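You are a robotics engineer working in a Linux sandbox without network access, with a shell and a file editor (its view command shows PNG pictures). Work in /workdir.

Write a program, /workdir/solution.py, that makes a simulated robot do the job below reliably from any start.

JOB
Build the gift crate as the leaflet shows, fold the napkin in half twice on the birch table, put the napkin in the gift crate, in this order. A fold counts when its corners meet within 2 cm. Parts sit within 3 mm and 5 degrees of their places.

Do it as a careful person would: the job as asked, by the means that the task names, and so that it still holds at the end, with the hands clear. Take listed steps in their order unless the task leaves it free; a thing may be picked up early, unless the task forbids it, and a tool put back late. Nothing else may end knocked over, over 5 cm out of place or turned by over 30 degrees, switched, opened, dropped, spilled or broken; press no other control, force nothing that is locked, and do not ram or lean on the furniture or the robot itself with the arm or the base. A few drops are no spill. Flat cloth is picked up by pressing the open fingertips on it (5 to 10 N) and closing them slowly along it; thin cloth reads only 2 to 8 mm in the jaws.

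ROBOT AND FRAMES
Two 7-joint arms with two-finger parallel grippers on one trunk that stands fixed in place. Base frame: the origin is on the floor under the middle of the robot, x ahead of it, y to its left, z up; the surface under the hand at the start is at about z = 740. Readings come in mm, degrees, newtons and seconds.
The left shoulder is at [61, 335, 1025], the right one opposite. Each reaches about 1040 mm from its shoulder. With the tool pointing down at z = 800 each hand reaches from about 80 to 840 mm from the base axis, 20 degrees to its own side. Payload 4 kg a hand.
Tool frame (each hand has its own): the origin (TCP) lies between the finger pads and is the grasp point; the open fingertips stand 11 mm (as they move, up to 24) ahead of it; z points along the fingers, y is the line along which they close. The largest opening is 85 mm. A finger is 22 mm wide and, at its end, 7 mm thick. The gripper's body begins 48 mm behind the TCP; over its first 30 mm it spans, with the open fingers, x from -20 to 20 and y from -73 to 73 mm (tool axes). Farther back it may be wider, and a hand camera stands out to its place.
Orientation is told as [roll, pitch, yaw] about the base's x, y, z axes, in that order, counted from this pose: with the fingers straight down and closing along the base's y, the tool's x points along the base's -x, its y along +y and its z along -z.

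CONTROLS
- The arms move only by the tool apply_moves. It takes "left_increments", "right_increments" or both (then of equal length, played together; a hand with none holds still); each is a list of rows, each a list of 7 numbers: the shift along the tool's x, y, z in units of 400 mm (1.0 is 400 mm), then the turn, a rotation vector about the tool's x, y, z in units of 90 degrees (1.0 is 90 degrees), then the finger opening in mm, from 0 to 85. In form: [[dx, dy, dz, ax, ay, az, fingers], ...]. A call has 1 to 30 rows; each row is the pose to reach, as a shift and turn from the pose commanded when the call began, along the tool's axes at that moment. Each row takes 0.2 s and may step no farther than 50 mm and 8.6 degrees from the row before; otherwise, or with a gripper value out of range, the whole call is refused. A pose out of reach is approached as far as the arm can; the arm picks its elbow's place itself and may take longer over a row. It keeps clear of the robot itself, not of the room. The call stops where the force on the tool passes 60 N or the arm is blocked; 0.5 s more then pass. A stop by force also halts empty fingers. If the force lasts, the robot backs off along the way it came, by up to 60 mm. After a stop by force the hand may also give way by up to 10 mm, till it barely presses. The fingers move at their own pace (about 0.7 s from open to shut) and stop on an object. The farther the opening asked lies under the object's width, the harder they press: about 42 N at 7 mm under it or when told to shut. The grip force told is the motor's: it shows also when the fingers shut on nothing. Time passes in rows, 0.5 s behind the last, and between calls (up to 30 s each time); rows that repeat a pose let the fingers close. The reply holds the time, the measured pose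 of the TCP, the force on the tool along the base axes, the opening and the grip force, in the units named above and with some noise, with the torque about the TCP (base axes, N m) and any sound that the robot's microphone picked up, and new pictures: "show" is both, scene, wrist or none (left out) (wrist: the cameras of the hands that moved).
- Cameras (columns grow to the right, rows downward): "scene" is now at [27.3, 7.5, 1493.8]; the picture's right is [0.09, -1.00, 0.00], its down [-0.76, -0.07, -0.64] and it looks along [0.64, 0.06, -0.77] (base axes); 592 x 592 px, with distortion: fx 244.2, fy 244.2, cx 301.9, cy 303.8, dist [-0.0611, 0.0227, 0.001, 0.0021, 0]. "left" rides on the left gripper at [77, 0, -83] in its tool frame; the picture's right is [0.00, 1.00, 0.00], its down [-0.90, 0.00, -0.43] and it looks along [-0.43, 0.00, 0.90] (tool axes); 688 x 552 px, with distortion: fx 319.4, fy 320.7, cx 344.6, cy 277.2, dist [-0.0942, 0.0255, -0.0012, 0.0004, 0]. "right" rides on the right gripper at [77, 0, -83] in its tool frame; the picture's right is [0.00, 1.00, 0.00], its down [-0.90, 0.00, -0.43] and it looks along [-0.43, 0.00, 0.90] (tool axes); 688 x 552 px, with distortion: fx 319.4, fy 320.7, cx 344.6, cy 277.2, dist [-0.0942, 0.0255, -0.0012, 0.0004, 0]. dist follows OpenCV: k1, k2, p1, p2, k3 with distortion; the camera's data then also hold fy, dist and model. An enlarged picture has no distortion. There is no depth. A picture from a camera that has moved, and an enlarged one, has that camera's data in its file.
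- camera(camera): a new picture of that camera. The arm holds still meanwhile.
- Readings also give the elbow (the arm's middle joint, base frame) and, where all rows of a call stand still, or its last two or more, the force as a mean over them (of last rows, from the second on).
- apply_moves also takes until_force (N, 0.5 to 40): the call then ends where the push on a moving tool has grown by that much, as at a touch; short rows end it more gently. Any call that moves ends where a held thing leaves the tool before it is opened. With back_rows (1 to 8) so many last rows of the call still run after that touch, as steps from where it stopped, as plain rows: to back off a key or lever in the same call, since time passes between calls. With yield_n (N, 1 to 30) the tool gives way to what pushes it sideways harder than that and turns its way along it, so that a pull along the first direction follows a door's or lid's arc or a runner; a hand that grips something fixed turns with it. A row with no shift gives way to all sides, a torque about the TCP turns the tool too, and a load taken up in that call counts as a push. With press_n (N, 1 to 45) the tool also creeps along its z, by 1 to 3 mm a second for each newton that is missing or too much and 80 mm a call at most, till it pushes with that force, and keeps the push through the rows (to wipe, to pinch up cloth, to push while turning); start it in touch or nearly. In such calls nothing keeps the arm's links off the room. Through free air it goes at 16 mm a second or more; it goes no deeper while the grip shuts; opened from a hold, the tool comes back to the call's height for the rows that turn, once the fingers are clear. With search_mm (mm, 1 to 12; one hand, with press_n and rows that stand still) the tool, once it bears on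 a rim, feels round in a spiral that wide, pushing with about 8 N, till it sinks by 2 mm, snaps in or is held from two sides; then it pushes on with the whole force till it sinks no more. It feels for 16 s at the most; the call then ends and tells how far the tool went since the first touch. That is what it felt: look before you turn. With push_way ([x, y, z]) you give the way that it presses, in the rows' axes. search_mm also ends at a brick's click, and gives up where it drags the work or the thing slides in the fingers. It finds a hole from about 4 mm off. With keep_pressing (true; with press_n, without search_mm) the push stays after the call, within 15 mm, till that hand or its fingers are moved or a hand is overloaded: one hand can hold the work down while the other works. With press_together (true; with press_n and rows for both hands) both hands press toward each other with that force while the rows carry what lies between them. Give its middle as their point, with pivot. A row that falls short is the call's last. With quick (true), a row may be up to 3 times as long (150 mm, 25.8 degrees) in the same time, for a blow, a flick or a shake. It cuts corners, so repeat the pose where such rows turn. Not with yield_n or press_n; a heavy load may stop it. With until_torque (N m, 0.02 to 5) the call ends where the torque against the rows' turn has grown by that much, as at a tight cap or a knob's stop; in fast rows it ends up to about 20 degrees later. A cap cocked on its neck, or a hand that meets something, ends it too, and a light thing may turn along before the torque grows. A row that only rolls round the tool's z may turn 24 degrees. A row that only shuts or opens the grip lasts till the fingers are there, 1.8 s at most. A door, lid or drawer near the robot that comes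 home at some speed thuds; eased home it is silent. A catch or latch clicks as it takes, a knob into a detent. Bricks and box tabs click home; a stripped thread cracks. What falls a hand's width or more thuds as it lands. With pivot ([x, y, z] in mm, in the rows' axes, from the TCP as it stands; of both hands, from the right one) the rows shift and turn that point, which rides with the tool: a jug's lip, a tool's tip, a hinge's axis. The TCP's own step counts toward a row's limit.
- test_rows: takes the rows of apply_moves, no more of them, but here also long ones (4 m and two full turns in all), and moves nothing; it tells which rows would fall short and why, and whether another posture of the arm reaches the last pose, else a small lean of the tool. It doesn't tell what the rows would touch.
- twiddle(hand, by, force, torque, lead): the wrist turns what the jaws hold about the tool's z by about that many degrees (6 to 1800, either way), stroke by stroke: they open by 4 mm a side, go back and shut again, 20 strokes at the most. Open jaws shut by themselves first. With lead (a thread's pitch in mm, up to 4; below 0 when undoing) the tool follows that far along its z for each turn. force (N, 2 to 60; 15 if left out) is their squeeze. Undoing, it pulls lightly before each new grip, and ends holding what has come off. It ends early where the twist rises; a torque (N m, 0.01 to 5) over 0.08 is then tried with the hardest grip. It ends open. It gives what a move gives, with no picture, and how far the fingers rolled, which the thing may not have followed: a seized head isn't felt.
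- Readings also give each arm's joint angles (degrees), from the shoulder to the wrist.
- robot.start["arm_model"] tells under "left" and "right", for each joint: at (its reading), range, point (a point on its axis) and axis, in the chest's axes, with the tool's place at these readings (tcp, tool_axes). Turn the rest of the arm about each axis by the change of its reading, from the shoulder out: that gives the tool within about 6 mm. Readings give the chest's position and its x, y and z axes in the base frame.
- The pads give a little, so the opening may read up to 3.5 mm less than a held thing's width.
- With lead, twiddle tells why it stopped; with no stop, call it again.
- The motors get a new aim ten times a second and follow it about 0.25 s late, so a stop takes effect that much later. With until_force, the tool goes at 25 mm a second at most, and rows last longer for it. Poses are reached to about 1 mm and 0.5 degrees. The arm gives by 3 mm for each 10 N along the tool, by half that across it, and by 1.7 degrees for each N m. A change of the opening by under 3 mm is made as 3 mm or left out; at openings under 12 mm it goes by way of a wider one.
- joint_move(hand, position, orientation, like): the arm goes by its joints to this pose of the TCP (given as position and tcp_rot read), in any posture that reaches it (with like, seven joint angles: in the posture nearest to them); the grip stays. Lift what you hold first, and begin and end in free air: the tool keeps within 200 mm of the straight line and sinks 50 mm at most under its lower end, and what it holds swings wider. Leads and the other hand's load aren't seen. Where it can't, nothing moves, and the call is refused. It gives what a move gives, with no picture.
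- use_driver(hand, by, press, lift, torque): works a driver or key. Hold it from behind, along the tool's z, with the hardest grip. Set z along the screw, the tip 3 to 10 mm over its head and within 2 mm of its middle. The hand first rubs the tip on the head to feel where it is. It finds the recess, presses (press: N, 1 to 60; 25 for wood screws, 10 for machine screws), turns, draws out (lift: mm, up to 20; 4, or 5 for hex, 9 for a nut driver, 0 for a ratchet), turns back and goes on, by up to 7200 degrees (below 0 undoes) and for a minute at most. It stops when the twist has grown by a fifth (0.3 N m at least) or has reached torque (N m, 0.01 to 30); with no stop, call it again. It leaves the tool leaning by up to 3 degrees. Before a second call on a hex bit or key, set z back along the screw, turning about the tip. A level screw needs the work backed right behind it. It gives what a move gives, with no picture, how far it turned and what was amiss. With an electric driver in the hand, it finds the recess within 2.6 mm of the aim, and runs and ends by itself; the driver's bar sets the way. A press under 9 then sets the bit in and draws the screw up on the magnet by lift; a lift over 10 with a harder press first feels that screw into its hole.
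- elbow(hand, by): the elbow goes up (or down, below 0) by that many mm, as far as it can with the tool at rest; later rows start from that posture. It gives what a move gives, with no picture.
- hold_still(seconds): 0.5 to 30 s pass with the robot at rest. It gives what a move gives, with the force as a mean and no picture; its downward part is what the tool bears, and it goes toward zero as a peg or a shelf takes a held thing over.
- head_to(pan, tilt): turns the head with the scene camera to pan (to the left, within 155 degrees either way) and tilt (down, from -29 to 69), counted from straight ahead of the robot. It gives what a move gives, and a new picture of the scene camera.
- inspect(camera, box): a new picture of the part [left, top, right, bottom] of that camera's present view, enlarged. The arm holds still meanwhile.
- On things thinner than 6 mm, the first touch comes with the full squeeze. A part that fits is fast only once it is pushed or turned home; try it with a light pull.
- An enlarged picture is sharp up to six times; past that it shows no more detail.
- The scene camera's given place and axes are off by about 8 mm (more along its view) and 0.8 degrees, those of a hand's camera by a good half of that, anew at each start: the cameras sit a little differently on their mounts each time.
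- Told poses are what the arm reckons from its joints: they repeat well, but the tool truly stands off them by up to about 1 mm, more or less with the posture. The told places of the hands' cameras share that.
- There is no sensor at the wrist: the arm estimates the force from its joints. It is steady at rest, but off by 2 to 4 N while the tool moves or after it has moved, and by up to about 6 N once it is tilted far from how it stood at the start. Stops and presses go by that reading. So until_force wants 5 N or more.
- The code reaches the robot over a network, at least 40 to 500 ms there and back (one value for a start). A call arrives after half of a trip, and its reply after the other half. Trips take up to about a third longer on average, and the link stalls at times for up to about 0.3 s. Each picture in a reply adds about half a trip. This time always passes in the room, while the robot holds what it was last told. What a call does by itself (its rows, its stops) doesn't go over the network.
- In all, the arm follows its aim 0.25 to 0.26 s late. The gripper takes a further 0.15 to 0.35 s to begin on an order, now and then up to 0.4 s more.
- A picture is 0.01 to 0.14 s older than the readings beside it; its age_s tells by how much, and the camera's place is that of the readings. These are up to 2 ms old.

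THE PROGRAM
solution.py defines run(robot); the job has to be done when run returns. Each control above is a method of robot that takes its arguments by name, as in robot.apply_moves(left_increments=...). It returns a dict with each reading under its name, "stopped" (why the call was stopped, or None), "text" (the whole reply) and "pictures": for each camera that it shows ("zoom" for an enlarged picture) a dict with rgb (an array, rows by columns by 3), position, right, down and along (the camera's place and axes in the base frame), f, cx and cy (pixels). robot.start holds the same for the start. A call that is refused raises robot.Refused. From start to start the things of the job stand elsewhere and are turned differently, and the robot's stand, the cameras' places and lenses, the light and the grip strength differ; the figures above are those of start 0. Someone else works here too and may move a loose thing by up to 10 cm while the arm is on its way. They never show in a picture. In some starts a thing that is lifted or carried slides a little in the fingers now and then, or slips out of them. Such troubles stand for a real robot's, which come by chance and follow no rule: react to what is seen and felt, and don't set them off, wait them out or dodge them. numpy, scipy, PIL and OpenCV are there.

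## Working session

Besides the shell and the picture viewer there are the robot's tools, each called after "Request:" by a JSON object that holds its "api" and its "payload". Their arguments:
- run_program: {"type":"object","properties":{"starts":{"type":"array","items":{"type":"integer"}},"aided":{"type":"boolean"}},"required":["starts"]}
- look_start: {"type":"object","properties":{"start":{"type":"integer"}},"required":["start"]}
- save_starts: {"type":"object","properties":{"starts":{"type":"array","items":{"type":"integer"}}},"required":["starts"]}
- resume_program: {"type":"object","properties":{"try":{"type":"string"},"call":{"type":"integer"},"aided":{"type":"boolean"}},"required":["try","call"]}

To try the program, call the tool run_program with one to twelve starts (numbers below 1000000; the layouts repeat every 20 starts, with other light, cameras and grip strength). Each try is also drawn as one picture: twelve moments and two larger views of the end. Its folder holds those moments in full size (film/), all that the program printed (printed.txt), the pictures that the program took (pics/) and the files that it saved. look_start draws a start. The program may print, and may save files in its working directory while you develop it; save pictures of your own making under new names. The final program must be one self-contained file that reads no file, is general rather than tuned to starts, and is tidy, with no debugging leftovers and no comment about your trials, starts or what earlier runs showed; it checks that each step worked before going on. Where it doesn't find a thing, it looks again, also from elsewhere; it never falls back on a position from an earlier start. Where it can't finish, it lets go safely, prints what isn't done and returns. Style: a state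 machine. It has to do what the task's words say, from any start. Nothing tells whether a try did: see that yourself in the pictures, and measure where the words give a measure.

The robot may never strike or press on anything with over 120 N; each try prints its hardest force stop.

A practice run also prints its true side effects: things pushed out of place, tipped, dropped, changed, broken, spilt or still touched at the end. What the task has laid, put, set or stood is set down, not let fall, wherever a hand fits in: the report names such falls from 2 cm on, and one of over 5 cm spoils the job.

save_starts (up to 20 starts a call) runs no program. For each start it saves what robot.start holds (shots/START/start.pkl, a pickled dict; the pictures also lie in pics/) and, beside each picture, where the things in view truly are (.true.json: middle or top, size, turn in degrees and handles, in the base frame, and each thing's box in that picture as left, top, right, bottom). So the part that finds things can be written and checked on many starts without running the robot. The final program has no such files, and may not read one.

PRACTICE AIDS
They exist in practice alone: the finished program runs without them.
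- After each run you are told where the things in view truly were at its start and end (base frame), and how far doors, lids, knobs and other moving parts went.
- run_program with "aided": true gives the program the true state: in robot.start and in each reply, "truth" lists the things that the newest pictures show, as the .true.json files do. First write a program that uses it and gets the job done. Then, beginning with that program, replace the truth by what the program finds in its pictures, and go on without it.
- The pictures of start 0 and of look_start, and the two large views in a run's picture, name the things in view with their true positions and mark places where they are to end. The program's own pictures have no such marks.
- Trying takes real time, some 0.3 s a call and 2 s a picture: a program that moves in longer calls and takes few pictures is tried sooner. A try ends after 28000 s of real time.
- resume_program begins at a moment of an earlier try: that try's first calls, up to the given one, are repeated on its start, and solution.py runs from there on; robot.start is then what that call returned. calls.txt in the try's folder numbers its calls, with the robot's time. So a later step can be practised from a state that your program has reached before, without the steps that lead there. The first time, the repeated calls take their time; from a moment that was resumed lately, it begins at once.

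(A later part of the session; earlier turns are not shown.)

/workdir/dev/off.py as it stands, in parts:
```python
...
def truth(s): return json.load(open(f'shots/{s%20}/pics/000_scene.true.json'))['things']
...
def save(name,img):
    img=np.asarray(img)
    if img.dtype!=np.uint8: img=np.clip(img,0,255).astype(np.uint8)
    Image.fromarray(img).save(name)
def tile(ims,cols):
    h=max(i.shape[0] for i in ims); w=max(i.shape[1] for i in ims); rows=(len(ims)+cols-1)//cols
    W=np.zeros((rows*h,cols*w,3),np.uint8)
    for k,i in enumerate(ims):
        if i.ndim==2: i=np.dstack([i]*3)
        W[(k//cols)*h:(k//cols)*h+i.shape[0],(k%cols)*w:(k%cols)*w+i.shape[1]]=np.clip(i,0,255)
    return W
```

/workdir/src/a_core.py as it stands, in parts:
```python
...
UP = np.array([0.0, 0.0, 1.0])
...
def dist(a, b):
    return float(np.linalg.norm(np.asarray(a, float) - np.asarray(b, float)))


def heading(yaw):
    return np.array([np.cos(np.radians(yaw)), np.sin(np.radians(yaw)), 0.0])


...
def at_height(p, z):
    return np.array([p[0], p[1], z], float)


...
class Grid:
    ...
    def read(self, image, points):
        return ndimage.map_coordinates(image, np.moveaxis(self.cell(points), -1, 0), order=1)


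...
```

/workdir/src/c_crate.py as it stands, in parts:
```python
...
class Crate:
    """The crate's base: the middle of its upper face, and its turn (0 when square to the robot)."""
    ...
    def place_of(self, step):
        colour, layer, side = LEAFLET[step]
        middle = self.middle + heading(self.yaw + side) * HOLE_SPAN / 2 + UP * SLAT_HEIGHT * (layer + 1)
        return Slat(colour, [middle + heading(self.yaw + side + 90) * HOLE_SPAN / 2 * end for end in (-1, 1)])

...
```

```bash
cd /workdir && cat src/b_slats.py src/c_crate.py
```

```text
# ---------------------------------------------------------------- seeing slats

SLAT_LENGTH, SLAT_WIDTH, SLAT_HEIGHT = 235.0, 14.0, 9.0
HOLE_RADIUS, HOLE_SPAN = 3.8, 208.0


class Slat:
    """A slat, given by the middles of its two holes on the upper face."""

    def __init__(self, colour, holes):
        self.colour, self.holes = colour, np.array(holes, float)
        self.middle = self.holes.mean(0)
        self.along = unit(self.holes[1] - self.holes[0])

    def gap_to(self, points):
        """Level distance from points to the slat's outline."""
        offset = np.asarray(points)[..., :2] - self.middle[:2]
        along = unit(self.along[:2])
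        return np.hypot(np.maximum(abs(offset @ along) - SLAT_LENGTH / 2, 0),
                        np.maximum(abs(offset @ [-along[1], along[0]]) - SLAT_WIDTH / 2, 0))


def paint(view, points, colour):
    """How surely (0 to 1) the points show a slat's colour."""
    red, blue = view.tints(points)
    if colour == "purple":
        sure = ramp(blue, 0.05, 0.2) * ramp(red, 0.02, 0.12)
    else:
        sure = ramp(red, 0.40, 0.50) * ramp(blue, -0.3, -0.45)
    return sure * view.shows(points)


def find_slats(view, grid, colours=("purple", "orange")):
    """Rough poses of the slats that lie about at the grid's level: bars of their colour and size."""
    found = []
    for colour in colours:
        mask = paint(view, grid.points, colour).astype(np.float32)
        cells = np.argwhere(mask > 0.5)
        if len(cells) < 50:
            continue
        points, weights = grid.point(cells)[:, :2], mask[mask > 0.5] * grid.step ** 2
        for _ in range(12):
            fill, middle, along = best_bar(points, weights)
            if fill < 0.62:
                break
            offset = points - middle
            lengthwise, sideways = offset @ along, offset @ [-along[1], along[0]]
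            inside = (abs(lengthwise) < SLAT_LENGTH / 2 + 6) & (abs(sideways) < SLAT_WIDTH / 2 + 5)
            slope, shift = np.polyfit(lengthwise[inside], sideways[inside], 1)
            middle = middle + np.array([-along[1], along[0]]) * shift + along * np.percentile(lengthwise[inside], [1, 99]).mean()
            half = heading(yaw_of(along) + np.degrees(slope)) * HOLE_SPAN / 2
            found.append(Slat(colour, [at_height(middle, grid.z) + side * half for side in (-1, 1)]))
            points, weights = points[~inside], weights[~inside]
            if len(points) < 50:
                break
    return found


def best_bar(points, weights):
    """The place of a slat-sized bar that covers most of the points: share filled, middle, direction."""
    best = (0.0, None, None)
    box = (int(SLAT_LENGTH / 5), int(SLAT_WIDTH / 2))
    for yaw in np.arange(0, 180, 2.0):
        axes = np.array([heading(yaw)[:2] / 5, heading(yaw + 90)[:2] / 2])
        local = points @ axes.T
        low = local.min(0) - 2
        cells = np.round(local - low).astype(int)
        shape = cells.max(0) + 3
        counts = np.bincount(cells[:, 0] * shape[1] + cells[:, 1], weights, shape[0] * shape[1]).reshape(shape)
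        fill = cv2.blur(counts, box[::-1], borderType=cv2.BORDER_CONSTANT) / 10
        if fill.max() > best[0]:
            cell = np.unravel_index(np.argmax(fill), fill.shape)
            best = (float(fill.max()), np.linalg.solve(axes, cell + low), heading(yaw)[:2])
    return best


def see_hole(view, colour, guess, reach, normal=UP):
    """Pixel of the middle of a slat's hole that lies within reach (mm) of a guess, or None."""
    if not view.shows(guess, 8):
        return None
    first = unit(np.cross(normal, [0.3, 1.0, 0.0]))
    second = np.cross(normal, first)
    angles = np.linspace(0, 2 * np.pi, 28, endpoint=False)[:, None]
    spokes = np.cos(angles) * first + np.sin(angles) * second
    shift = np.zeros(2)
    for span, step in ((np.ceil(reach / view.mm_per_pixel(guess)), 1.0), (1.5, 0.25)):
        fits = view.outline_fit(guess + HOLE_RADIUS * spokes, np.cross(normal, spokes),
                                shift + square_of_shifts(span, step), 0.15)
        shift = shift - span + peak(fits) * step
    pixel = view.project(guess) + shift
    ray = view.ray(pixel)
    middle = view.position + ray * ((guess - view.position) @ normal) / (ray @ normal)
    painted = paint(view, middle + (HOLE_RADIUS + 2) * spokes, colour).mean()
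    return pixel if fits.max() > 0.17 and painted > 0.65 else None


def calibrate(views, slats):
    """The camera's mount error and the holes' true places, from the same holes seen from several poses."""
    guesses = np.array([hole for slat in slats for hole in slat.holes])
    colours = [slat.colour for slat in slats for _ in slat.holes]
    mount, places = np.zeros(6), guesses.copy()
    for reach in (12, 4):
        seen = [(v, h, see_hole(view, colours[h], places[h], reach))
                for v, view in enumerate(views) for h in range(len(places))]
        seen = [entry for entry in seen if entry[2] is not None]
        in_view, of_hole, pixels = (np.array(column) for column in zip(*seen))

        def errors(values):
            holes = values[6:].reshape(-1, 3)
            missed = np.zeros_like(pixels)
            for v, view in enumerate(views):
                view.set_mount(values[:6])
                missed[in_view == v] = view.project(holes[of_hole[in_view == v]]) - pixels[in_view == v]
            spans = np.linalg.norm(holes[::2] - holes[1::2], axis=1) - HOLE_SPAN
            return np.concatenate([missed.ravel(), spans, values[:6] / [8, 8, 8, 1, 1, 1],
                                   (holes - guesses).ravel() / 60])

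        fit = optimize.least_squares(errors, np.concatenate([mount, places.ravel()]), loss="cauchy",
                                     f_scale=reach / 6, max_nfev=40)
        mount, places = fit.x[:6], fit.x[6:].reshape(-1, 3)
        missed = np.linalg.norm(errors(fit.x)[:pixels.size].reshape(-1, 2), axis=1)
    good = np.bincount(of_hole[missed < 1.5], minlength=len(places)) >= 3
    return mount, places[good], missed, places, good


# ---------------------------------------------------------------- seeing the crate

BASE_SIDE, BASE_HEIGHT = 236.0, 11.0
PEG_RADIUS, PEG_HEIGHT, PEG_TIP_RADIUS, PEG_TAPER = 2.8, 49.0, 1.4, 4.0

# The leaflet's steps 2 to 6, slat by slat: colour, layer, and the side's direction from the crate's middle.
LEAFLET = [(colour, layer, side)
           for layer, colour in enumerate(("purple", "orange", "purple", "orange", "purple"))
           for side in ((0, 180) if colour == "purple" else (90, 270))]


class Crate:
    """The crate's base: the middle of its upper face, and its turn (0 when square to the robot)."""

    def __init__(self, middle, yaw):
        self.middle, self.yaw = np.array(middle, float), float(yaw)

    def pegs(self):
        return np.array([self.middle + heading(self.yaw + 45 + 90 * k) * HOLE_SPAN / np.sqrt(2) for k in range(4)])

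    def place_of(self, step):
        colour, layer, side = LEAFLET[step]
        middle = self.middle + heading(self.yaw + side) * HOLE_SPAN / 2 + UP * SLAT_HEIGHT * (layer + 1)
        return Slat(colour, [middle + heading(self.yaw + side + 90) * HOLE_SPAN / 2 * end for end in (-1, 1)])

    def covers(self, points, margin=0.0):
        offset = np.asarray(points)[..., :2] - self.middle[:2]
        return np.maximum(*(abs(offset @ heading(self.yaw + a)[:2]) for a in (0, 90))) < BASE_SIDE / 2 + margin


def slid_mean(image, offsets):
    """For each cell, the mean of the image at these offsets (in cells) from it."""
    offsets = np.round(offsets).astype(int)
    pad = int(abs(offsets).max())
    wide = np.pad(image, pad)
    rows, columns = image.shape
    return sum(wide[pad + r:pad + r + rows, pad + c:pad + c + columns] for r, c in offsets) / len(offsets)


def find_crate(view, grid, built, about_yaw):
    """Rough pose of the crate, by its base's outline or the slats already on it, and the fit (up to 1)."""
    colours = view.colours(grid.points)
    red, blue = view.tints(grid.points)
    seen = view.shows(grid.points)
    light = colours.sum(-1) > 0.45 * np.percentile(colours.sum(-1)[seen], 80)
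    wood = (seen & light & (red > 0.03) & (red < 0.33) & (blue < -0.1)).astype(np.float32)
    wood = cv2.blur(wood, (int(130 / grid.step),) * 2, borderType=cv2.BORDER_CONSTANT)
    slopes = np.array(np.gradient(colours, axis=(0, 1))) / (colours.mean(-1, keepdims=True) + 12)
    steps = range(max(0, built - 4), built)
    paints = [paint(view, grid.points + UP * SLAT_HEIGHT * (LEAFLET[s][1] + 1), LEAFLET[s][0]) for s in steps]
    shares = np.linspace(0.04, 0.96, 12)[:, None]
    best = (-1.0, None)
    for yaw in about_yaw + np.arange(-45, 45, 1.5):
        terms = []
        for step, painted in zip(steps, paints):
            holes = Crate(np.zeros(3), yaw).place_of(step).holes[:, :2]
            terms.append(slid_mean(painted, (holes[0] + (holes[1] - holes[0]) * shares) / grid.step))
        for side in range(0, 360, 90) if built < 3 else ():
            out, along = heading(yaw + side)[:2], heading(yaw + side + 90)[:2]
            edge, clutter = (np.linalg.norm(slopes[0] * d[0] + slopes[1] * d[1], axis=-1) for d in (out, along))
            edges = seen * (edge - clutter) / (edge + clutter + 0.05)
            terms.append(slid_mean(edges, (out / 2 + along * (shares - 0.5)) * BASE_SIDE / grid.step))
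        fits = (np.mean(terms, 0) * 2 + np.min(terms, 0)) / 3 * ramp(wood, 0.3, 0.7)
        if fits.max() > best[0]:
            best = (float(fits.max()), Crate(grid.point(peak(fits)), yaw))
    return best[1], best[0]


def peg_outline(view, foot, covered):
    """Points and tangents of what the camera sees of a peg above the height that slats cover."""
    toward = unit((view.position - foot) * [1, 1, 0])
    aside = np.cross(UP, toward)
    angles = np.linspace(0, 2 * np.pi, 20, endpoint=False)[:, None]
    spokes = np.cos(angles) * toward + np.sin(angles) * aside
    points, tangents = [foot + UP * PEG_HEIGHT + PEG_TIP_RADIUS * spokes], [np.cross(UP, spokes)]
    heights = np.linspace(covered + 1, PEG_HEIGHT - PEG_TAPER, 14)[:, None]
    for side in (-1, 1):
        points.append(foot + side * PEG_RADIUS * aside + UP * heights)
        tangents.append(np.tile(UP, (len(heights), 1)))
    return np.concatenate(points), np.concatenate(tangents)


def fit_crate(views, crate, built, reach):
    """The crate's exact pose from its pegs, within reach (mm) of a guess, and each peg's fit."""
    covered = SLAT_HEIGHT * ((built + 1) // 2)
    maps = []
    for k, foot in enumerate(crate.pegs()):
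        tip = foot + UP * PEG_HEIGHT
        for view in views:
            if view.shows(np.array([tip, foot + UP * covered]), 6).all():
                span = np.ceil(1.6 * reach / view.mm_per_pixel(tip))
                step = max(0.5, span / 30)
                fits = view.outline_fit(*peg_outline(view, foot, covered), square_of_shifts(span, step), 0.03)
                maps.append((k, view, span, step, fits))
    if not maps:
        return crate, np.zeros(4)
    arms = crate.pegs() - crate.middle

    def peg_fits(changes):
        found = np.zeros((4, len(changes)))
        for k, view, span, step, fits in maps:
            tip = crate.pegs()[k] + UP * PEG_HEIGHT
            moved = changes * [1, 1, 0] + changes[:, 2:] * unit(np.cross(UP, arms[k]))
            cells = (view.project(tip + moved) - view.project(tip) + span) / step
            found[k] += ndimage.map_coordinates(fits, cells.T, order=1) / sum(m[0] == k for m in maps)
        return found

    change = np.zeros(3)
    for span, step in ((reach, max(0.4, reach / 16)), (0.7, 0.1)):
        changes = change + np.array(list(itertools.product(np.arange(-span, span + step / 2, step), repeat=3)))
        change = changes[np.argmax(peg_fits(changes).sum(0))]
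    yaw = crate.yaw + np.degrees(change[2] / np.linalg.norm(arms[0]))
    return Crate(crate.middle + change * [1, 1, 0], yaw), peg_fits(change[None])[:, 0]
```

```bash
cd /workdir && cat dev/util.py dev/off.py dev/e6.py dev/m.py; ls dev runs shots/0 shots/0/pics
```

```text
def thing(r,name):
    for t in r.get('truth',[]):
        if t['name']==name and 'centre' in t: return t
def nap(r):
    t=thing(r,'napkin')
    return None if t is None else (np.array(t['own_corners']).astype(int).tolist(),t['top_z'],t['lies_open'])
def dbg(*a):
    with open('log.txt','a') as f: print(*a,file=f)
def st(h): return f"t={h.reply['time_s']} {h.side} p={h.position} rot={h.reply[h.side+'_tcp_rot']} F={h.reply[h.side+'_ft_force']} w={h.width} q={np.round(h.joints).astype(int).tolist()} stop={h.stopped and h.stopped[:90]}"
np.set_printoptions(precision=2,suppress=True,linewidth=200)
import json,glob,os,pickle,sys,time
import numpy as np
from PIL import Image
def loadpic(png):
    d=json.load(open(png[:-4]+'.json')); d['rgb']=np.array(Image.open(png).convert('RGB')); return d
def pics(run,kind='*'): return sorted(glob.glob(f'runs/{run}/pics/*_{kind}.png'))
def truth(s): return json.load(open(f'shots/{s%20}/pics/000_scene.true.json'))['things']
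for f in sorted(glob.glob('src/*.py')): exec(compile(open(f).read(),f,'exec'))
np.set_printoptions(precision=2,suppress=True,linewidth=200)
def save(name,img):
    img=np.asarray(img)
    if img.dtype!=np.uint8: img=np.clip(img,0,255).astype(np.uint8)
    Image.fromarray(img).save(name)
def tile(ims,cols):
    h=max(i.shape[0] for i in ims); w=max(i.shape[1] for i in ims); rows=(len(ims)+cols-1)//cols
    W=np.zeros((rows*h,cols*w,3),np.uint8)
    for k,i in enumerate(ims):
        if i.ndim==2: i=np.dstack([i]*3)
        W[(k//cols)*h:(k//cols)*h+i.shape[0],(k%cols)*w:(k%cols)*w+i.shape[1]]=np.clip(i,0,255)
    return W
def run(robot):
    L=Hand(robot,'left'); R=Hand(robot,'right')
    b=np.median([t['centre'] for t in robot.start['truth'] if t['name'].endswith('slat')],0); cr=thing(robot.start,'gift crate'); c=np.array(cr['centre'])
    L.move([400,420,1080],tool_axes(40)); dbg(st(L))
    R.take_posture(np.array([450,-380,1060.]),-90); dbg(st(R))
    R.look()
    for yaw,lean,off,z in ((-90,0,[20,20],900),(-20,0,[0,0],920),(-180,0,[0,0],900),(-130,-22,[30,0],930),(-90,20,[20,40],880)):
        R.move(at_height(b[:2]+off,z),tool_axes(yaw,lean)); dbg(st(R)); R.look()
    R.move([430,-100,1050],tool_axes(-90)); dbg(st(R)); R.look()
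    a=cr['yaw']; ex=heading(a+90); ey=heading(a+180)
    pegs=[at_height(c+i*106*ex+j*106*ey,z) for i in (-1,1) for j in (-1,1) for z in (751,800)]
    for yaw in (a,a-90):
        R.move(at_height(c,930),tool_axes(yaw),opening=14); dbg(st(R)); v=R.look()
        R.look_closer(v,pegs,15)
        for k in range(4): R.look_closer(v,pegs[2*k:2*k+2],15)
import sys
from PIL import Image, ImageDraw
def mosaic(out,files,cols=3,w=688):
    ims=[Image.open(f).convert('RGB') for f in files]
    ims=[i.resize((w,int(i.size[1]*w/i.size[0])),Image.LANCZOS) for i in ims]
    h=max(i.size[1] for i in ims); rows=(len(ims)+cols-1)//cols
    W=Image.new('RGB',(min(cols,len(ims))*w,rows*h))
    for k,(i,f) in enumerate(zip(ims,files)):
        d=ImageDraw.Draw(i); t=f.split('/'); t=(t[1] if len(t)>2 else '')+' '+t[-1]
        d.rectangle([0,0,6*len(t)+4,12],fill=0); d.text((2,0),t,fill=(255,255,0)); W.paste(i,((k%cols)*w,(k//cols)*h))
    W.save(out)
if __name__=='__main__':
    mosaic(sys.argv[1],sys.argv[4:],int(sys.argv[2]),int(sys.argv[3]))
dev:
base.py
e1.py
e2.py
e3.py
e4.py
e5.py
e6.py
m.py
mounts.pkl
off.py
util.py

runs:
002_start0
003_start0
004_start0
005_start0
006_start0
006_start12
006_start3
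007_start10
007_start21
007_start25
007_start32
007_start36
007_start38
008_start21
009_start10
009_start12
009_start18
009_start25
009_start36

shots/0:
pics
start.pkl

shots/0/pics:
000_left.json
000_left.png
000_left.true.json
000_right.json
000_right.png
000_right.true.json
000_scene.json
000_scene.png
000_scene.true.json
```

View /workdir/start0/pics/000_scene.png

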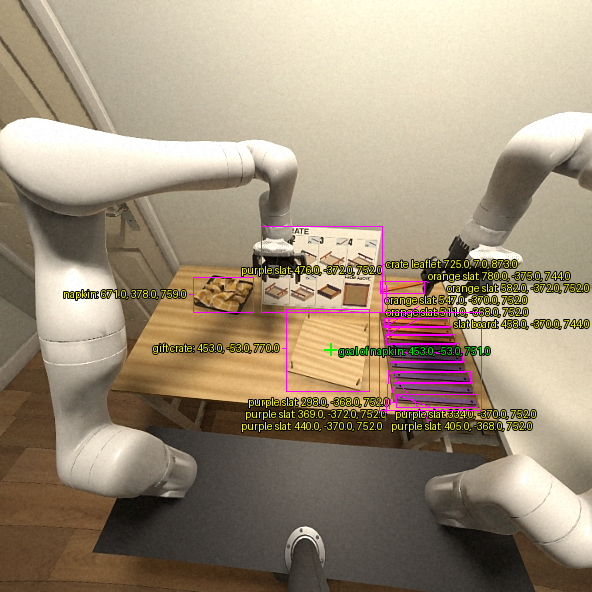

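```bash
cd /workdir && ls runs/009_start10/pics runs/006_start0/pics | tr '\n' ' '; python3 dev/m.py v/a.png 3 620 runs/009_start10/pics/00[1-9]_right.png; cat dev/base.py | head -90; python3 - <<'E'
import json
for t in json.load(open('shots/0/pics/000_scene.true.json'))['things']: print({k:v for k,v in t.items() if k!='box'})
E
```

```text
runs/006_start0/pics: 000_left.json 000_left.png 000_right.json 000_right.png 000_scene.json 000_scene.png 004_right.json 004_right.png 006_right.json 006_right.png 012_right.json 012_right.png 013_zoom.json 013_zoom.png 016_right.json 016_right.png 017_zoom.json 017_zoom.png 018_zoom.json 018_zoom.png  runs/009_start10/pics: 000_left.json 000_left.png 000_right.json 000_right.png 000_scene.json 000_scene.png 004_right.json 004_right.png 006_right.json 006_right.png 009_right.json 009_right.png 013_right.json 013_right.png 015_right.json 015_right.png 018_right.json 018_right.png 020_right.json 020_right.png 022_right.json 022_right.png 024_zoom.json 024_zoom.png 025_zoom.json 025_zoom.png 026_zoom.json 026_zoom.png 027_zoom.json 027_zoom.png 028_zoom.json 028_zoom.png 030_right.json 030_right.png 032_zoom.json 032_zoom.png 033_zoom.json 033_zoom.png 034_zoom.json 034_zoom.png 035_zoom.json 035_zoom.png 036_zoom.json 036_zoom.png import numpy as np, cv2, json, pickle
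from scipy.spatial.transform import Rotation as Rot
R0=np.diag([-1.,1.,-1.])
def rot(roll=0,pitch=0,yaw=0):
    return Rot.from_euler('xyz',[roll,pitch,yaw],degrees=True).as_matrix()@R0
class Arm:
    def __init__(s,robot,side):
        s.robot=robot; s.side=side; s.sync(robot.start); s.grip=min(85.,robot.start[side+'_grip_width'])
    def sync(s,r):
        s.p=np.array(r[s.side+'_position'],float); s.R=rot(*r[s.side+'_tcp_rot']); s.last=r
    def rows(s,p,R,grip,step=40,turn=8,n=None):
        d=s.R.T@(p-s.p); w=Rot.from_matrix(s.R.T@R).as_rotvec(degrees=True)
        n=n or max(1,int(np.ceil(np.linalg.norm(d)/step)),int(np.ceil(np.linalg.norm(w)/turn)))
        return [list(d*k/n/400)+list(w*k/n/90)+[grip] for k in range(1,n+1)]
    def go(s,p=None,R=None,grip=None,step=40,turn=8,hold=0,**kw):
        p=s.p if p is None else np.array(p,float); R=s.R if R is None else R
        if grip is not None: s.grip=grip
        while True:
            rows=s.rows(p,R,s.grip,step,turn)
            part=len(rows)+hold>30
            rows=rows[:25] if part else rows+[rows[-1]]*hold
            r=s.robot.apply_moves(**{s.side+'_increments':rows},**kw)
            s.last=r
            if r['stopped']:
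                s.sync(r); return r
            s.p=s.p+s.R@np.array(rows[-1][:3])*400; s.R=s.R@Rot.from_rotvec(np.array(rows[-1][3:6])*90,degrees=True).as_matrix()
            if not part: return r
def thing(r,name):
    for t in r.get('truth',[]):
        if t['name']==name and 'centre' in t: return t
def rd(r,s): return f"t={r['time_s']} p={r[s+'_position']} rot={r[s+'_tcp_rot']} F={r[s+'_ft_force']} w={r[s+'_grip_width']} ff={r[s+'_finger_force']} q={r[s+'_joint angles']} stop={r['stopped']}"
def nap(r):
    t=thing(r,'napkin')
    return None if t is None else (np.array(t['own_corners']).astype(int).tolist(),t['top_z'],t['lies_open'])
def pinch(A,w0,press=7,dw=3,show='none'):
    ws=[w0,w0]+list(np.arange(w0-dw,11,-dw))+[0,0,0]
    r=A.robot.apply_moves(**{A.side+'_increments':[[0,0,0,0,0,0,float(w)] for w in ws]},press_n=press,show=show); A.sync(r); A.grip=0
    return r
def proj(pic,P):
    P=np.atleast_2d(np.asarray(P,float))-pic['position']
    x=P@pic['right']/(P@pic['along']); y=P@pic['down']/(P@pic['along'])
    if 'dist' in pic:
        k1,k2,p1,p2,k3=pic['dist']; r2=x*x+y*y; g=1+k1*r2+k2*r2*r2+k3*r2**3
        x,y=x*g+2*p1*x*y+p2*(r2+2*x*x),y*g+p1*(r2+2*y*y)+2*p2*x*y
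    return np.stack([pic['cx']+pic['f']*x,pic['cy']+pic.get('fy',pic['f'])*y],-1)
def zoom(robot,cam,pic,P,half):
    u,v=proj(pic,P)[0]; h,w=pic['rgb'].shape[:2]; hy=half*h/w
    u=np.clip(u,half,w-half); v=np.clip(v,hy,h-hy)
    return robot.inspect(camera=cam,box=[int(u-half),int(v-hy),int(u+half),int(v+hy)])
{'name': 'gift crate', 'centre': [453.0, -53.0, 770.0], 'size': [236.0, 236.0, 60.0], 'yaw': -102.0, 'tilt': 0, 'foot_top_z': [740.0, 800.0]}
{'name': 'purple slat', 'centre': [298.0, -368.0, 752.0], 'size': [235.0, 14.0, 9.0], 'yaw': -90.0, 'tilt': 0, 'foot_top_z': [748.0, 757.0]}
{'name': 'purple slat', 'centre': [334.0, -370.0, 752.0], 'size': [235.0, 14.0, 9.0], 'yaw': -90.0, 'tilt': 0, 'foot_top_z': [748.0, 757.0]}
{'name': 'orange slat', 'centre': [511.0, -368.0, 752.0], 'size': [235.0, 14.0, 9.0], 'yaw': -90.0, 'tilt': 0, 'foot_top_z': [748.0, 757.0]}
{'name': 'orange slat', 'centre': [547.0, -370.0, 752.0], 'size': [235.0, 14.0, 9.0], 'yaw': -90.0, 'tilt': 0, 'foot_top_z': [748.0, 757.0]}
{'name': 'purple slat', 'centre': [369.0, -372.0, 752.0], 'size': [235.0, 14.0, 9.0], 'yaw': -90.0, 'tilt': 0, 'foot_top_z': [748.0, 757.0]}
{'name': 'purple slat', 'centre': [405.0, -368.0, 752.0], 'size': [235.0, 14.0, 9.0], 'yaw': -90.0, 'tilt': 0, 'foot_top_z': [748.0, 757.0]}
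{'name': 'orange slat', 'centre': [582.0, -372.0, 752.0], 'size': [235.0, 14.0, 9.0], 'yaw': -90.0, 'tilt': 0, 'foot_top_z': [748.0, 757.0]}
{'name': 'orange slat', 'centre': [780.0, -375.0, 744.0], 'size': [235.0, 14.0, 9.0], 'yaw': -71.0, 'tilt': 0, 'foot_top_z': [740.0, 749.0]}
{'name': 'purple slat', 'centre': [440.0, -370.0, 752.0], 'size': [235.0, 14.0, 9.0], 'yaw': -90.0, 'tilt': 0, 'foot_top_z': [748.0, 757.0]}
{'name': 'purple slat', 'centre': [476.0, -372.0, 752.0], 'size': [235.0, 14.0, 9.0], 'yaw': -90.0, 'tilt': 0, 'foot_top_z': [748.0, 757.0]}
{'name': 'napkin', 'centre': [671.0, 378.0, 759.0], 'corners': [[576.0, 305.0, 756.0], [726.0, 270.0, 745.0], [768.0, 447.0, 745.0], [612.0, 483.0, 745.0]], 'top_z': 795.0, 'own_corners': [[612.0, 483.0, 745.0], [576.0, 305.0, 756.0], [726.0, 270.0, 745.0], [768.0, 447.0, 745.0]], 'lies_open': 0.3}
{'name': 'birch table', 'top': [548.0, 50.0, 740.0], 'size': [1170.0, 580.0], 'yaw': -90.0}
{'name': 'gift crate', 'top': [453.0, -53.0, 751.0], 'size': [192.0, 192.0], 'yaw': -102.0}
{'name': 'crate leaflet', 'centre': [725.0, 7.0, 873.0], 'size': [420.0, 193.0, 265.0], 'yaw': -91.0, 'tilt': 0, 'foot_top_z': [740.0, 1005.0]}
{'name': 'slat board', 'centre': [458.0, -370.0, 744.0], 'size': [256.0, 344.0, 8.0], 'yaw': -90.0, 'tilt': 0, 'foot_top_z': [740.0, 748.0]}
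```

```bash
cd /workdir && cat > dev/plan_all.py <<'E'
exec(open('dev/off.py').read())
def rect(c,size,yaw):
    a=heading(yaw)[:2]*size[0]/2; b=heading(yaw+90)[:2]*size[1]/2
    return np.array([c[:2]+a*i+b*j for i,j in ((1,1),(1,-1),(-1,-1),(-1,1))])
def topix(P,k=0.33): 
    P=np.asarray(P)[...,:2]; return np.stack([(720-P[...,1])*k,(940-P[...,0])*k],-1)
def draw(s,k=0.33):
    im=np.full((int(960*k),int(1460*k),3),255,np.uint8)
    T=truth(s)
    order={'birch table':0,'slat board':1}
    for t in sorted(T,key=lambda t:order.get(t['name'],2)):
        n=t['name']
        if n=='napkin': P=np.array(t['own_corners']); col=(220,200,0)
        else:
            c=np.array(t.get('centre',t.get('top'))); P=rect(c,t['size'],t['yaw'])
            col={'birch table':(235,225,200),'slat board':(200,180,150),'purple slat':(120,40,160),'orange slat':(250,120,0),'crate leaflet':(150,150,150),'gift crate':(200,150,100)}[n]
        cv2.fillPoly(im,[np.round(topix(P,k)*16).astype(np.int32)],col,cv2.LINE_AA,4)
    for p in ([56,-334],[61,335]):
        cv2.circle(im,tuple(topix(p,k).astype(int)),4,(0,0,0),-1)
    cv2.putText(im,str(s),(4,20),0,0.7,(0,0,0),2)
    return im
if __name__=='__main__':
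    save('v/a.png',tile([draw(s) for s in range(20)],4))
    for s in range(20):
        T=truth(s); n=sum(t['name'].endswith('slat') for t in T)
        b=[t for t in T if t['name']=='slat board'][0]
        odd=[(t['name'][0],t['centre'],t['yaw'],t['tilt'],t['foot_top_z']) for t in T if t['name'].endswith('slat') and (abs(t['yaw']+90)>2 or t['centre'][2]!=752)]
        print(s,n,b['centre'][:2],odd)
E
python3 dev/plan_all.py
```

```text
0 10 [458.0, -370.0] [('o', [780.0, -375.0, 744.0], -71.0, 0, [740.0, 749.0])]
1 10 [408.0, -320.0] [('p', [218.0, -189.0, 744.0], -89.0, 0, [740.0, 749.0]), ('o', [636.0, -317.0, 744.0], -90.0, 0, [740.0, 749.0])]
2 10 [408.0, -320.0] [('o', [673.0, -325.0, 744.0], 87.0, 0, [740.0, 749.0])]
3 10 [408.0, -420.0] [('o', [685.0, -449.0, 744.0], -71.0, 0, [740.0, 749.0])]
4 10 [408.0, -420.0] [('o', [673.0, -349.0, 749.0], -20.0, 2, [740.0, 758.0])]
5 10 [400.0, -423.0] [('o', [514.0, -470.0, 752.0], -94.0, 0, [748.0, 757.0]), ('o', [696.0, -446.0, 744.0], -106.0, 0, [740.0, 749.0])]
6 10 [408.0, -470.0] [('p', [224.0, -502.0, 744.0], 88.0, 0, [740.0, 749.0]), ('o', [700.0, -472.0, 744.0], 117.0, 0, [740.0, 749.0])]
7 10 [408.0, -470.0] [('p', [324.0, -441.0, 752.0], 91.0, 0, [748.0, 757.0]), ('o', [698.0, -494.0, 744.0], 104.0, 0, [740.0, 749.0]), ('o', [541.0, -529.0, 752.0], 93.0, 0, [748.0, 757.0])]
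8 10 [408.0, -320.0] [('p', [237.0, -272.0, 752.0], 94.0, 0, [748.0, 757.0]), ('o', [707.0, -320.0, 744.0], -62.0, 0, [740.0, 749.0])]
9 10 [451.0, -471.0] [('o', [743.0, -466.0, 744.0], -65.0, 0, [740.0, 749.0])]
10 10 [408.0, -470.0] [('o', [664.0, -395.0, 749.0], -158.0, 2, [740.0, 758.0])]
11 10 [458.0, -470.0] [('p', [293.0, -409.0, 752.0], -93.0, 0, [748.0, 757.0]), ('p', [365.0, -517.0, 752.0], 89.0, 0, [748.0, 757.0]), ('o', [708.0, -471.0, 744.0], 117.0, 0, [740.0, 749.0])]
12 10 [458.0, -470.0] [('p', [287.0, -407.0, 752.0], -96.0, 0, [748.0, 757.0]), ('o', [762.0, -470.0, 744.0], 105.0, 0, [740.0, 749.0])]
13 10 [458.0, -370.0] [('o', [626.0, -350.0, 752.0], 93.0, 0, [748.0, 757.0])]
14 10 [508.0, -470.0] [('o', [733.0, -479.0, 744.0], -98.0, 0, [740.0, 749.0])]
15 10 [461.0, -322.0] [('p', [302.0, -312.0, 752.0], -93.0, 0, [748.0, 757.0]), ('p', [337.0, -316.0, 752.0], -93.0, 0, [748.0, 757.0]), ('o', [515.0, -322.0, 752.0], -93.0, 0, [748.0, 757.0]), ('o', [550.0, -326.0, 752.0], -93.0, 0, [748.0, 757.0]), ('p', [373.0, -320.0, 752.0], -93.0, 0, [748.0, 757.0]), ('p', [408.0, -317.0, 752.0], -93.0, 0, [748.0, 757.0]), ('o', [585.0, -330.0, 752.0], -93.0, 0, [748.0, 757.0]), ('o', [655.0, -403.0, 749.0], -78.0, 7, [740.0, 758.0]), ('p', [444.0, -321.0, 752.0], -93.0, 0, [748.0, 757.0]), ('p', [479.0, -325.0, 752.0], -93.0, 0, [748.0, 757.0])]
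16 10 [408.0, -470.0] [('o', [643.0, -469.0, 749.0], 128.0, 3, [740.0, 758.0])]
17 10 [412.0, -414.0] []
18 10 [508.0, -470.0] [('p', [347.0, -391.0, 752.0], 92.0, 0, [748.0, 757.0])]
19 10 [458.0, -370.0] [('o', [739.0, -352.0, 744.0], 67.0, 0, [740.0, 749.0]), ('o', [602.0, -467.0, 752.0], 78.0, 0, [748.0, 757.0])]
```

View /workdir/v/a.png

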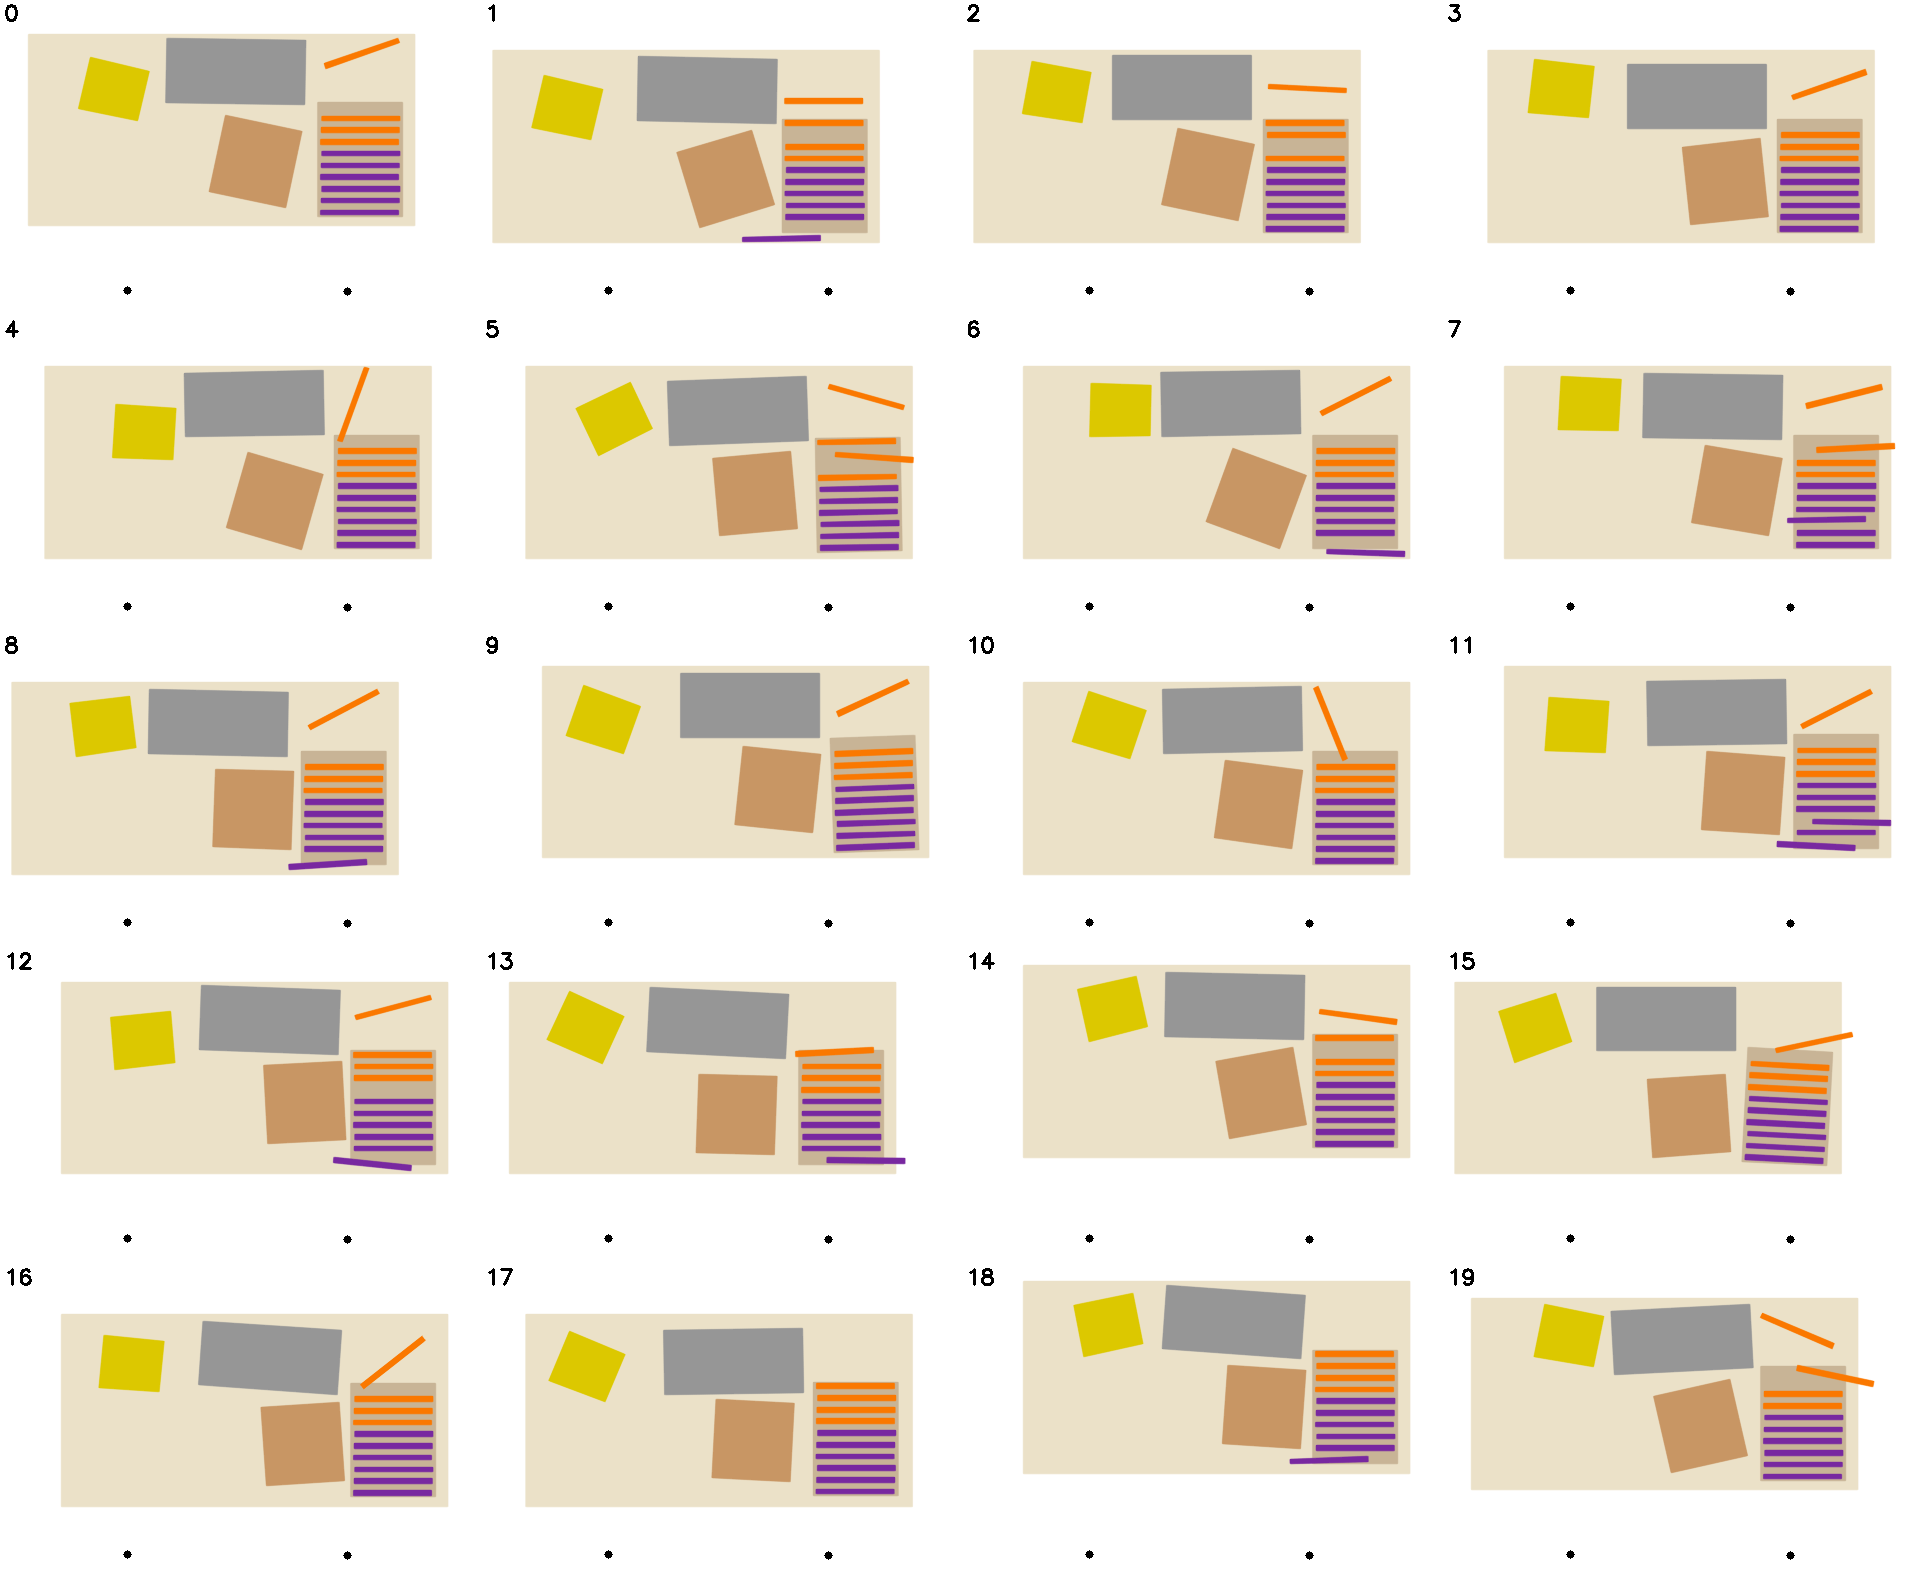

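```bash
cd /workdir && python3 dev/m.py v/a.png 3 640 runs/006_start0/pics/0{12,16}_right.png runs/006_start0/pics/013_zoom.png runs/006_start3/pics/0*_right.png; python3 - <<'E'
exec(open('dev/off.py').read())
for s in range(20):
    T=truth(s); c=[t for t in T if t['name']=='gift crate' and 'centre' in t][0]; l=[t for t in T if t['name']=='crate leaflet'][0]
    cr=Crate(at_height(c['centre'],751),c['yaw']+90); n=heading(l['yaw']+90)
    front=np.array(l['centre'])-n*l['size'][1]/2
    print(s,cr.middle,cr.yaw,'far slat to leaflet foot',round((front-cr.place_of(0).middle)@n), 'near slat dist to shoulder',round(dist(cr.place_of(1).middle+UP*(309.5+16),[56,-334,1025])), 'right slat',round(dist(cr.place_of(3).middle+UP*(309.5+16),[56,-334,1025])))
E
```

```text
0 [453. -53. 751.] -12.0 far slat to leaflet foot 72 near slat dist to shoulder 427 right slat 422
1 [400. -20. 751.] 17.0 far slat to leaflet foot 73 near slat dist to shoulder 379 right slat 437
2 [412. -24. 751.] -12.0 far slat to leaflet foot 66 near slat dist to shoulder 422 right slat 400
3 [ 391. -134.  751.] 6.0 far slat to leaflet foot 58 near slat dist to shoulder 305 right slat 366
4 [ 381. -111.  751.] -16.0 far slat to leaflet foot 100 near slat dist to shoulder 343 right slat 328
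5 [ 404. -109.  751.] 5.0 far slat to leaflet foot 51 near slat dist to shoulder 332 right slat 383
6 [ 388. -170.  751.] -20.0 far slat to leaflet foot 97 near slat dist to shoulder 314 right slat 312
7 [ 413. -169.  751.] -10.0 far slat to leaflet foot 53 near slat dist to shoulder 319 right slat 352
8 [404. -46. 751.] -2.0 far slat to leaflet foot 60 near slat dist to shoulder 385 right slat 397
9 [ 464. -178.  751.] -6.0 far slat to leaflet foot 54 near slat dist to shoulder 353 right slat 407
10 [ 420. -177.  751.] -8.0 far slat to leaflet foot 57 near slat dist to shoulder 318 right slat 360
11 [ 453. -188.  751.] -4.0 far slat to leaflet foot 46 near slat dist to shoulder 336 right slat 398
12 [ 473. -202.  751.] 3.0 far slat to leaflet foot 46 near slat dist to shoulder 343 right slat 429
13 [437. -53. 751.] -2.0 far slat to leaflet foot 73 near slat dist to shoulder 402 right slat 423
14 [ 502. -185.  751.] 10.0 far slat to leaflet foot 64 near slat dist to shoulder 373 right slat 472
15 [433. -24. 751.] 4.0 far slat to leaflet foot 93 near slat dist to shoulder 412 right slat 442
16 [ 396. -196.  751.] 4.0 far slat to leaflet foot 54 near slat dist to shoulder 277 right slat 356
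17 [ 406. -103.  751.] -3.0 far slat to leaflet foot 41 near slat dist to shoulder 347 right slat 374
18 [ 508. -194.  751.] -4.0 far slat to leaflet foot 50 near slat dist to shoulder 383 right slat 452
19 [451. -59. 751.] 13.0 far slat to leaflet foot 66 near slat dist to shoulder 391 right slat 458
```

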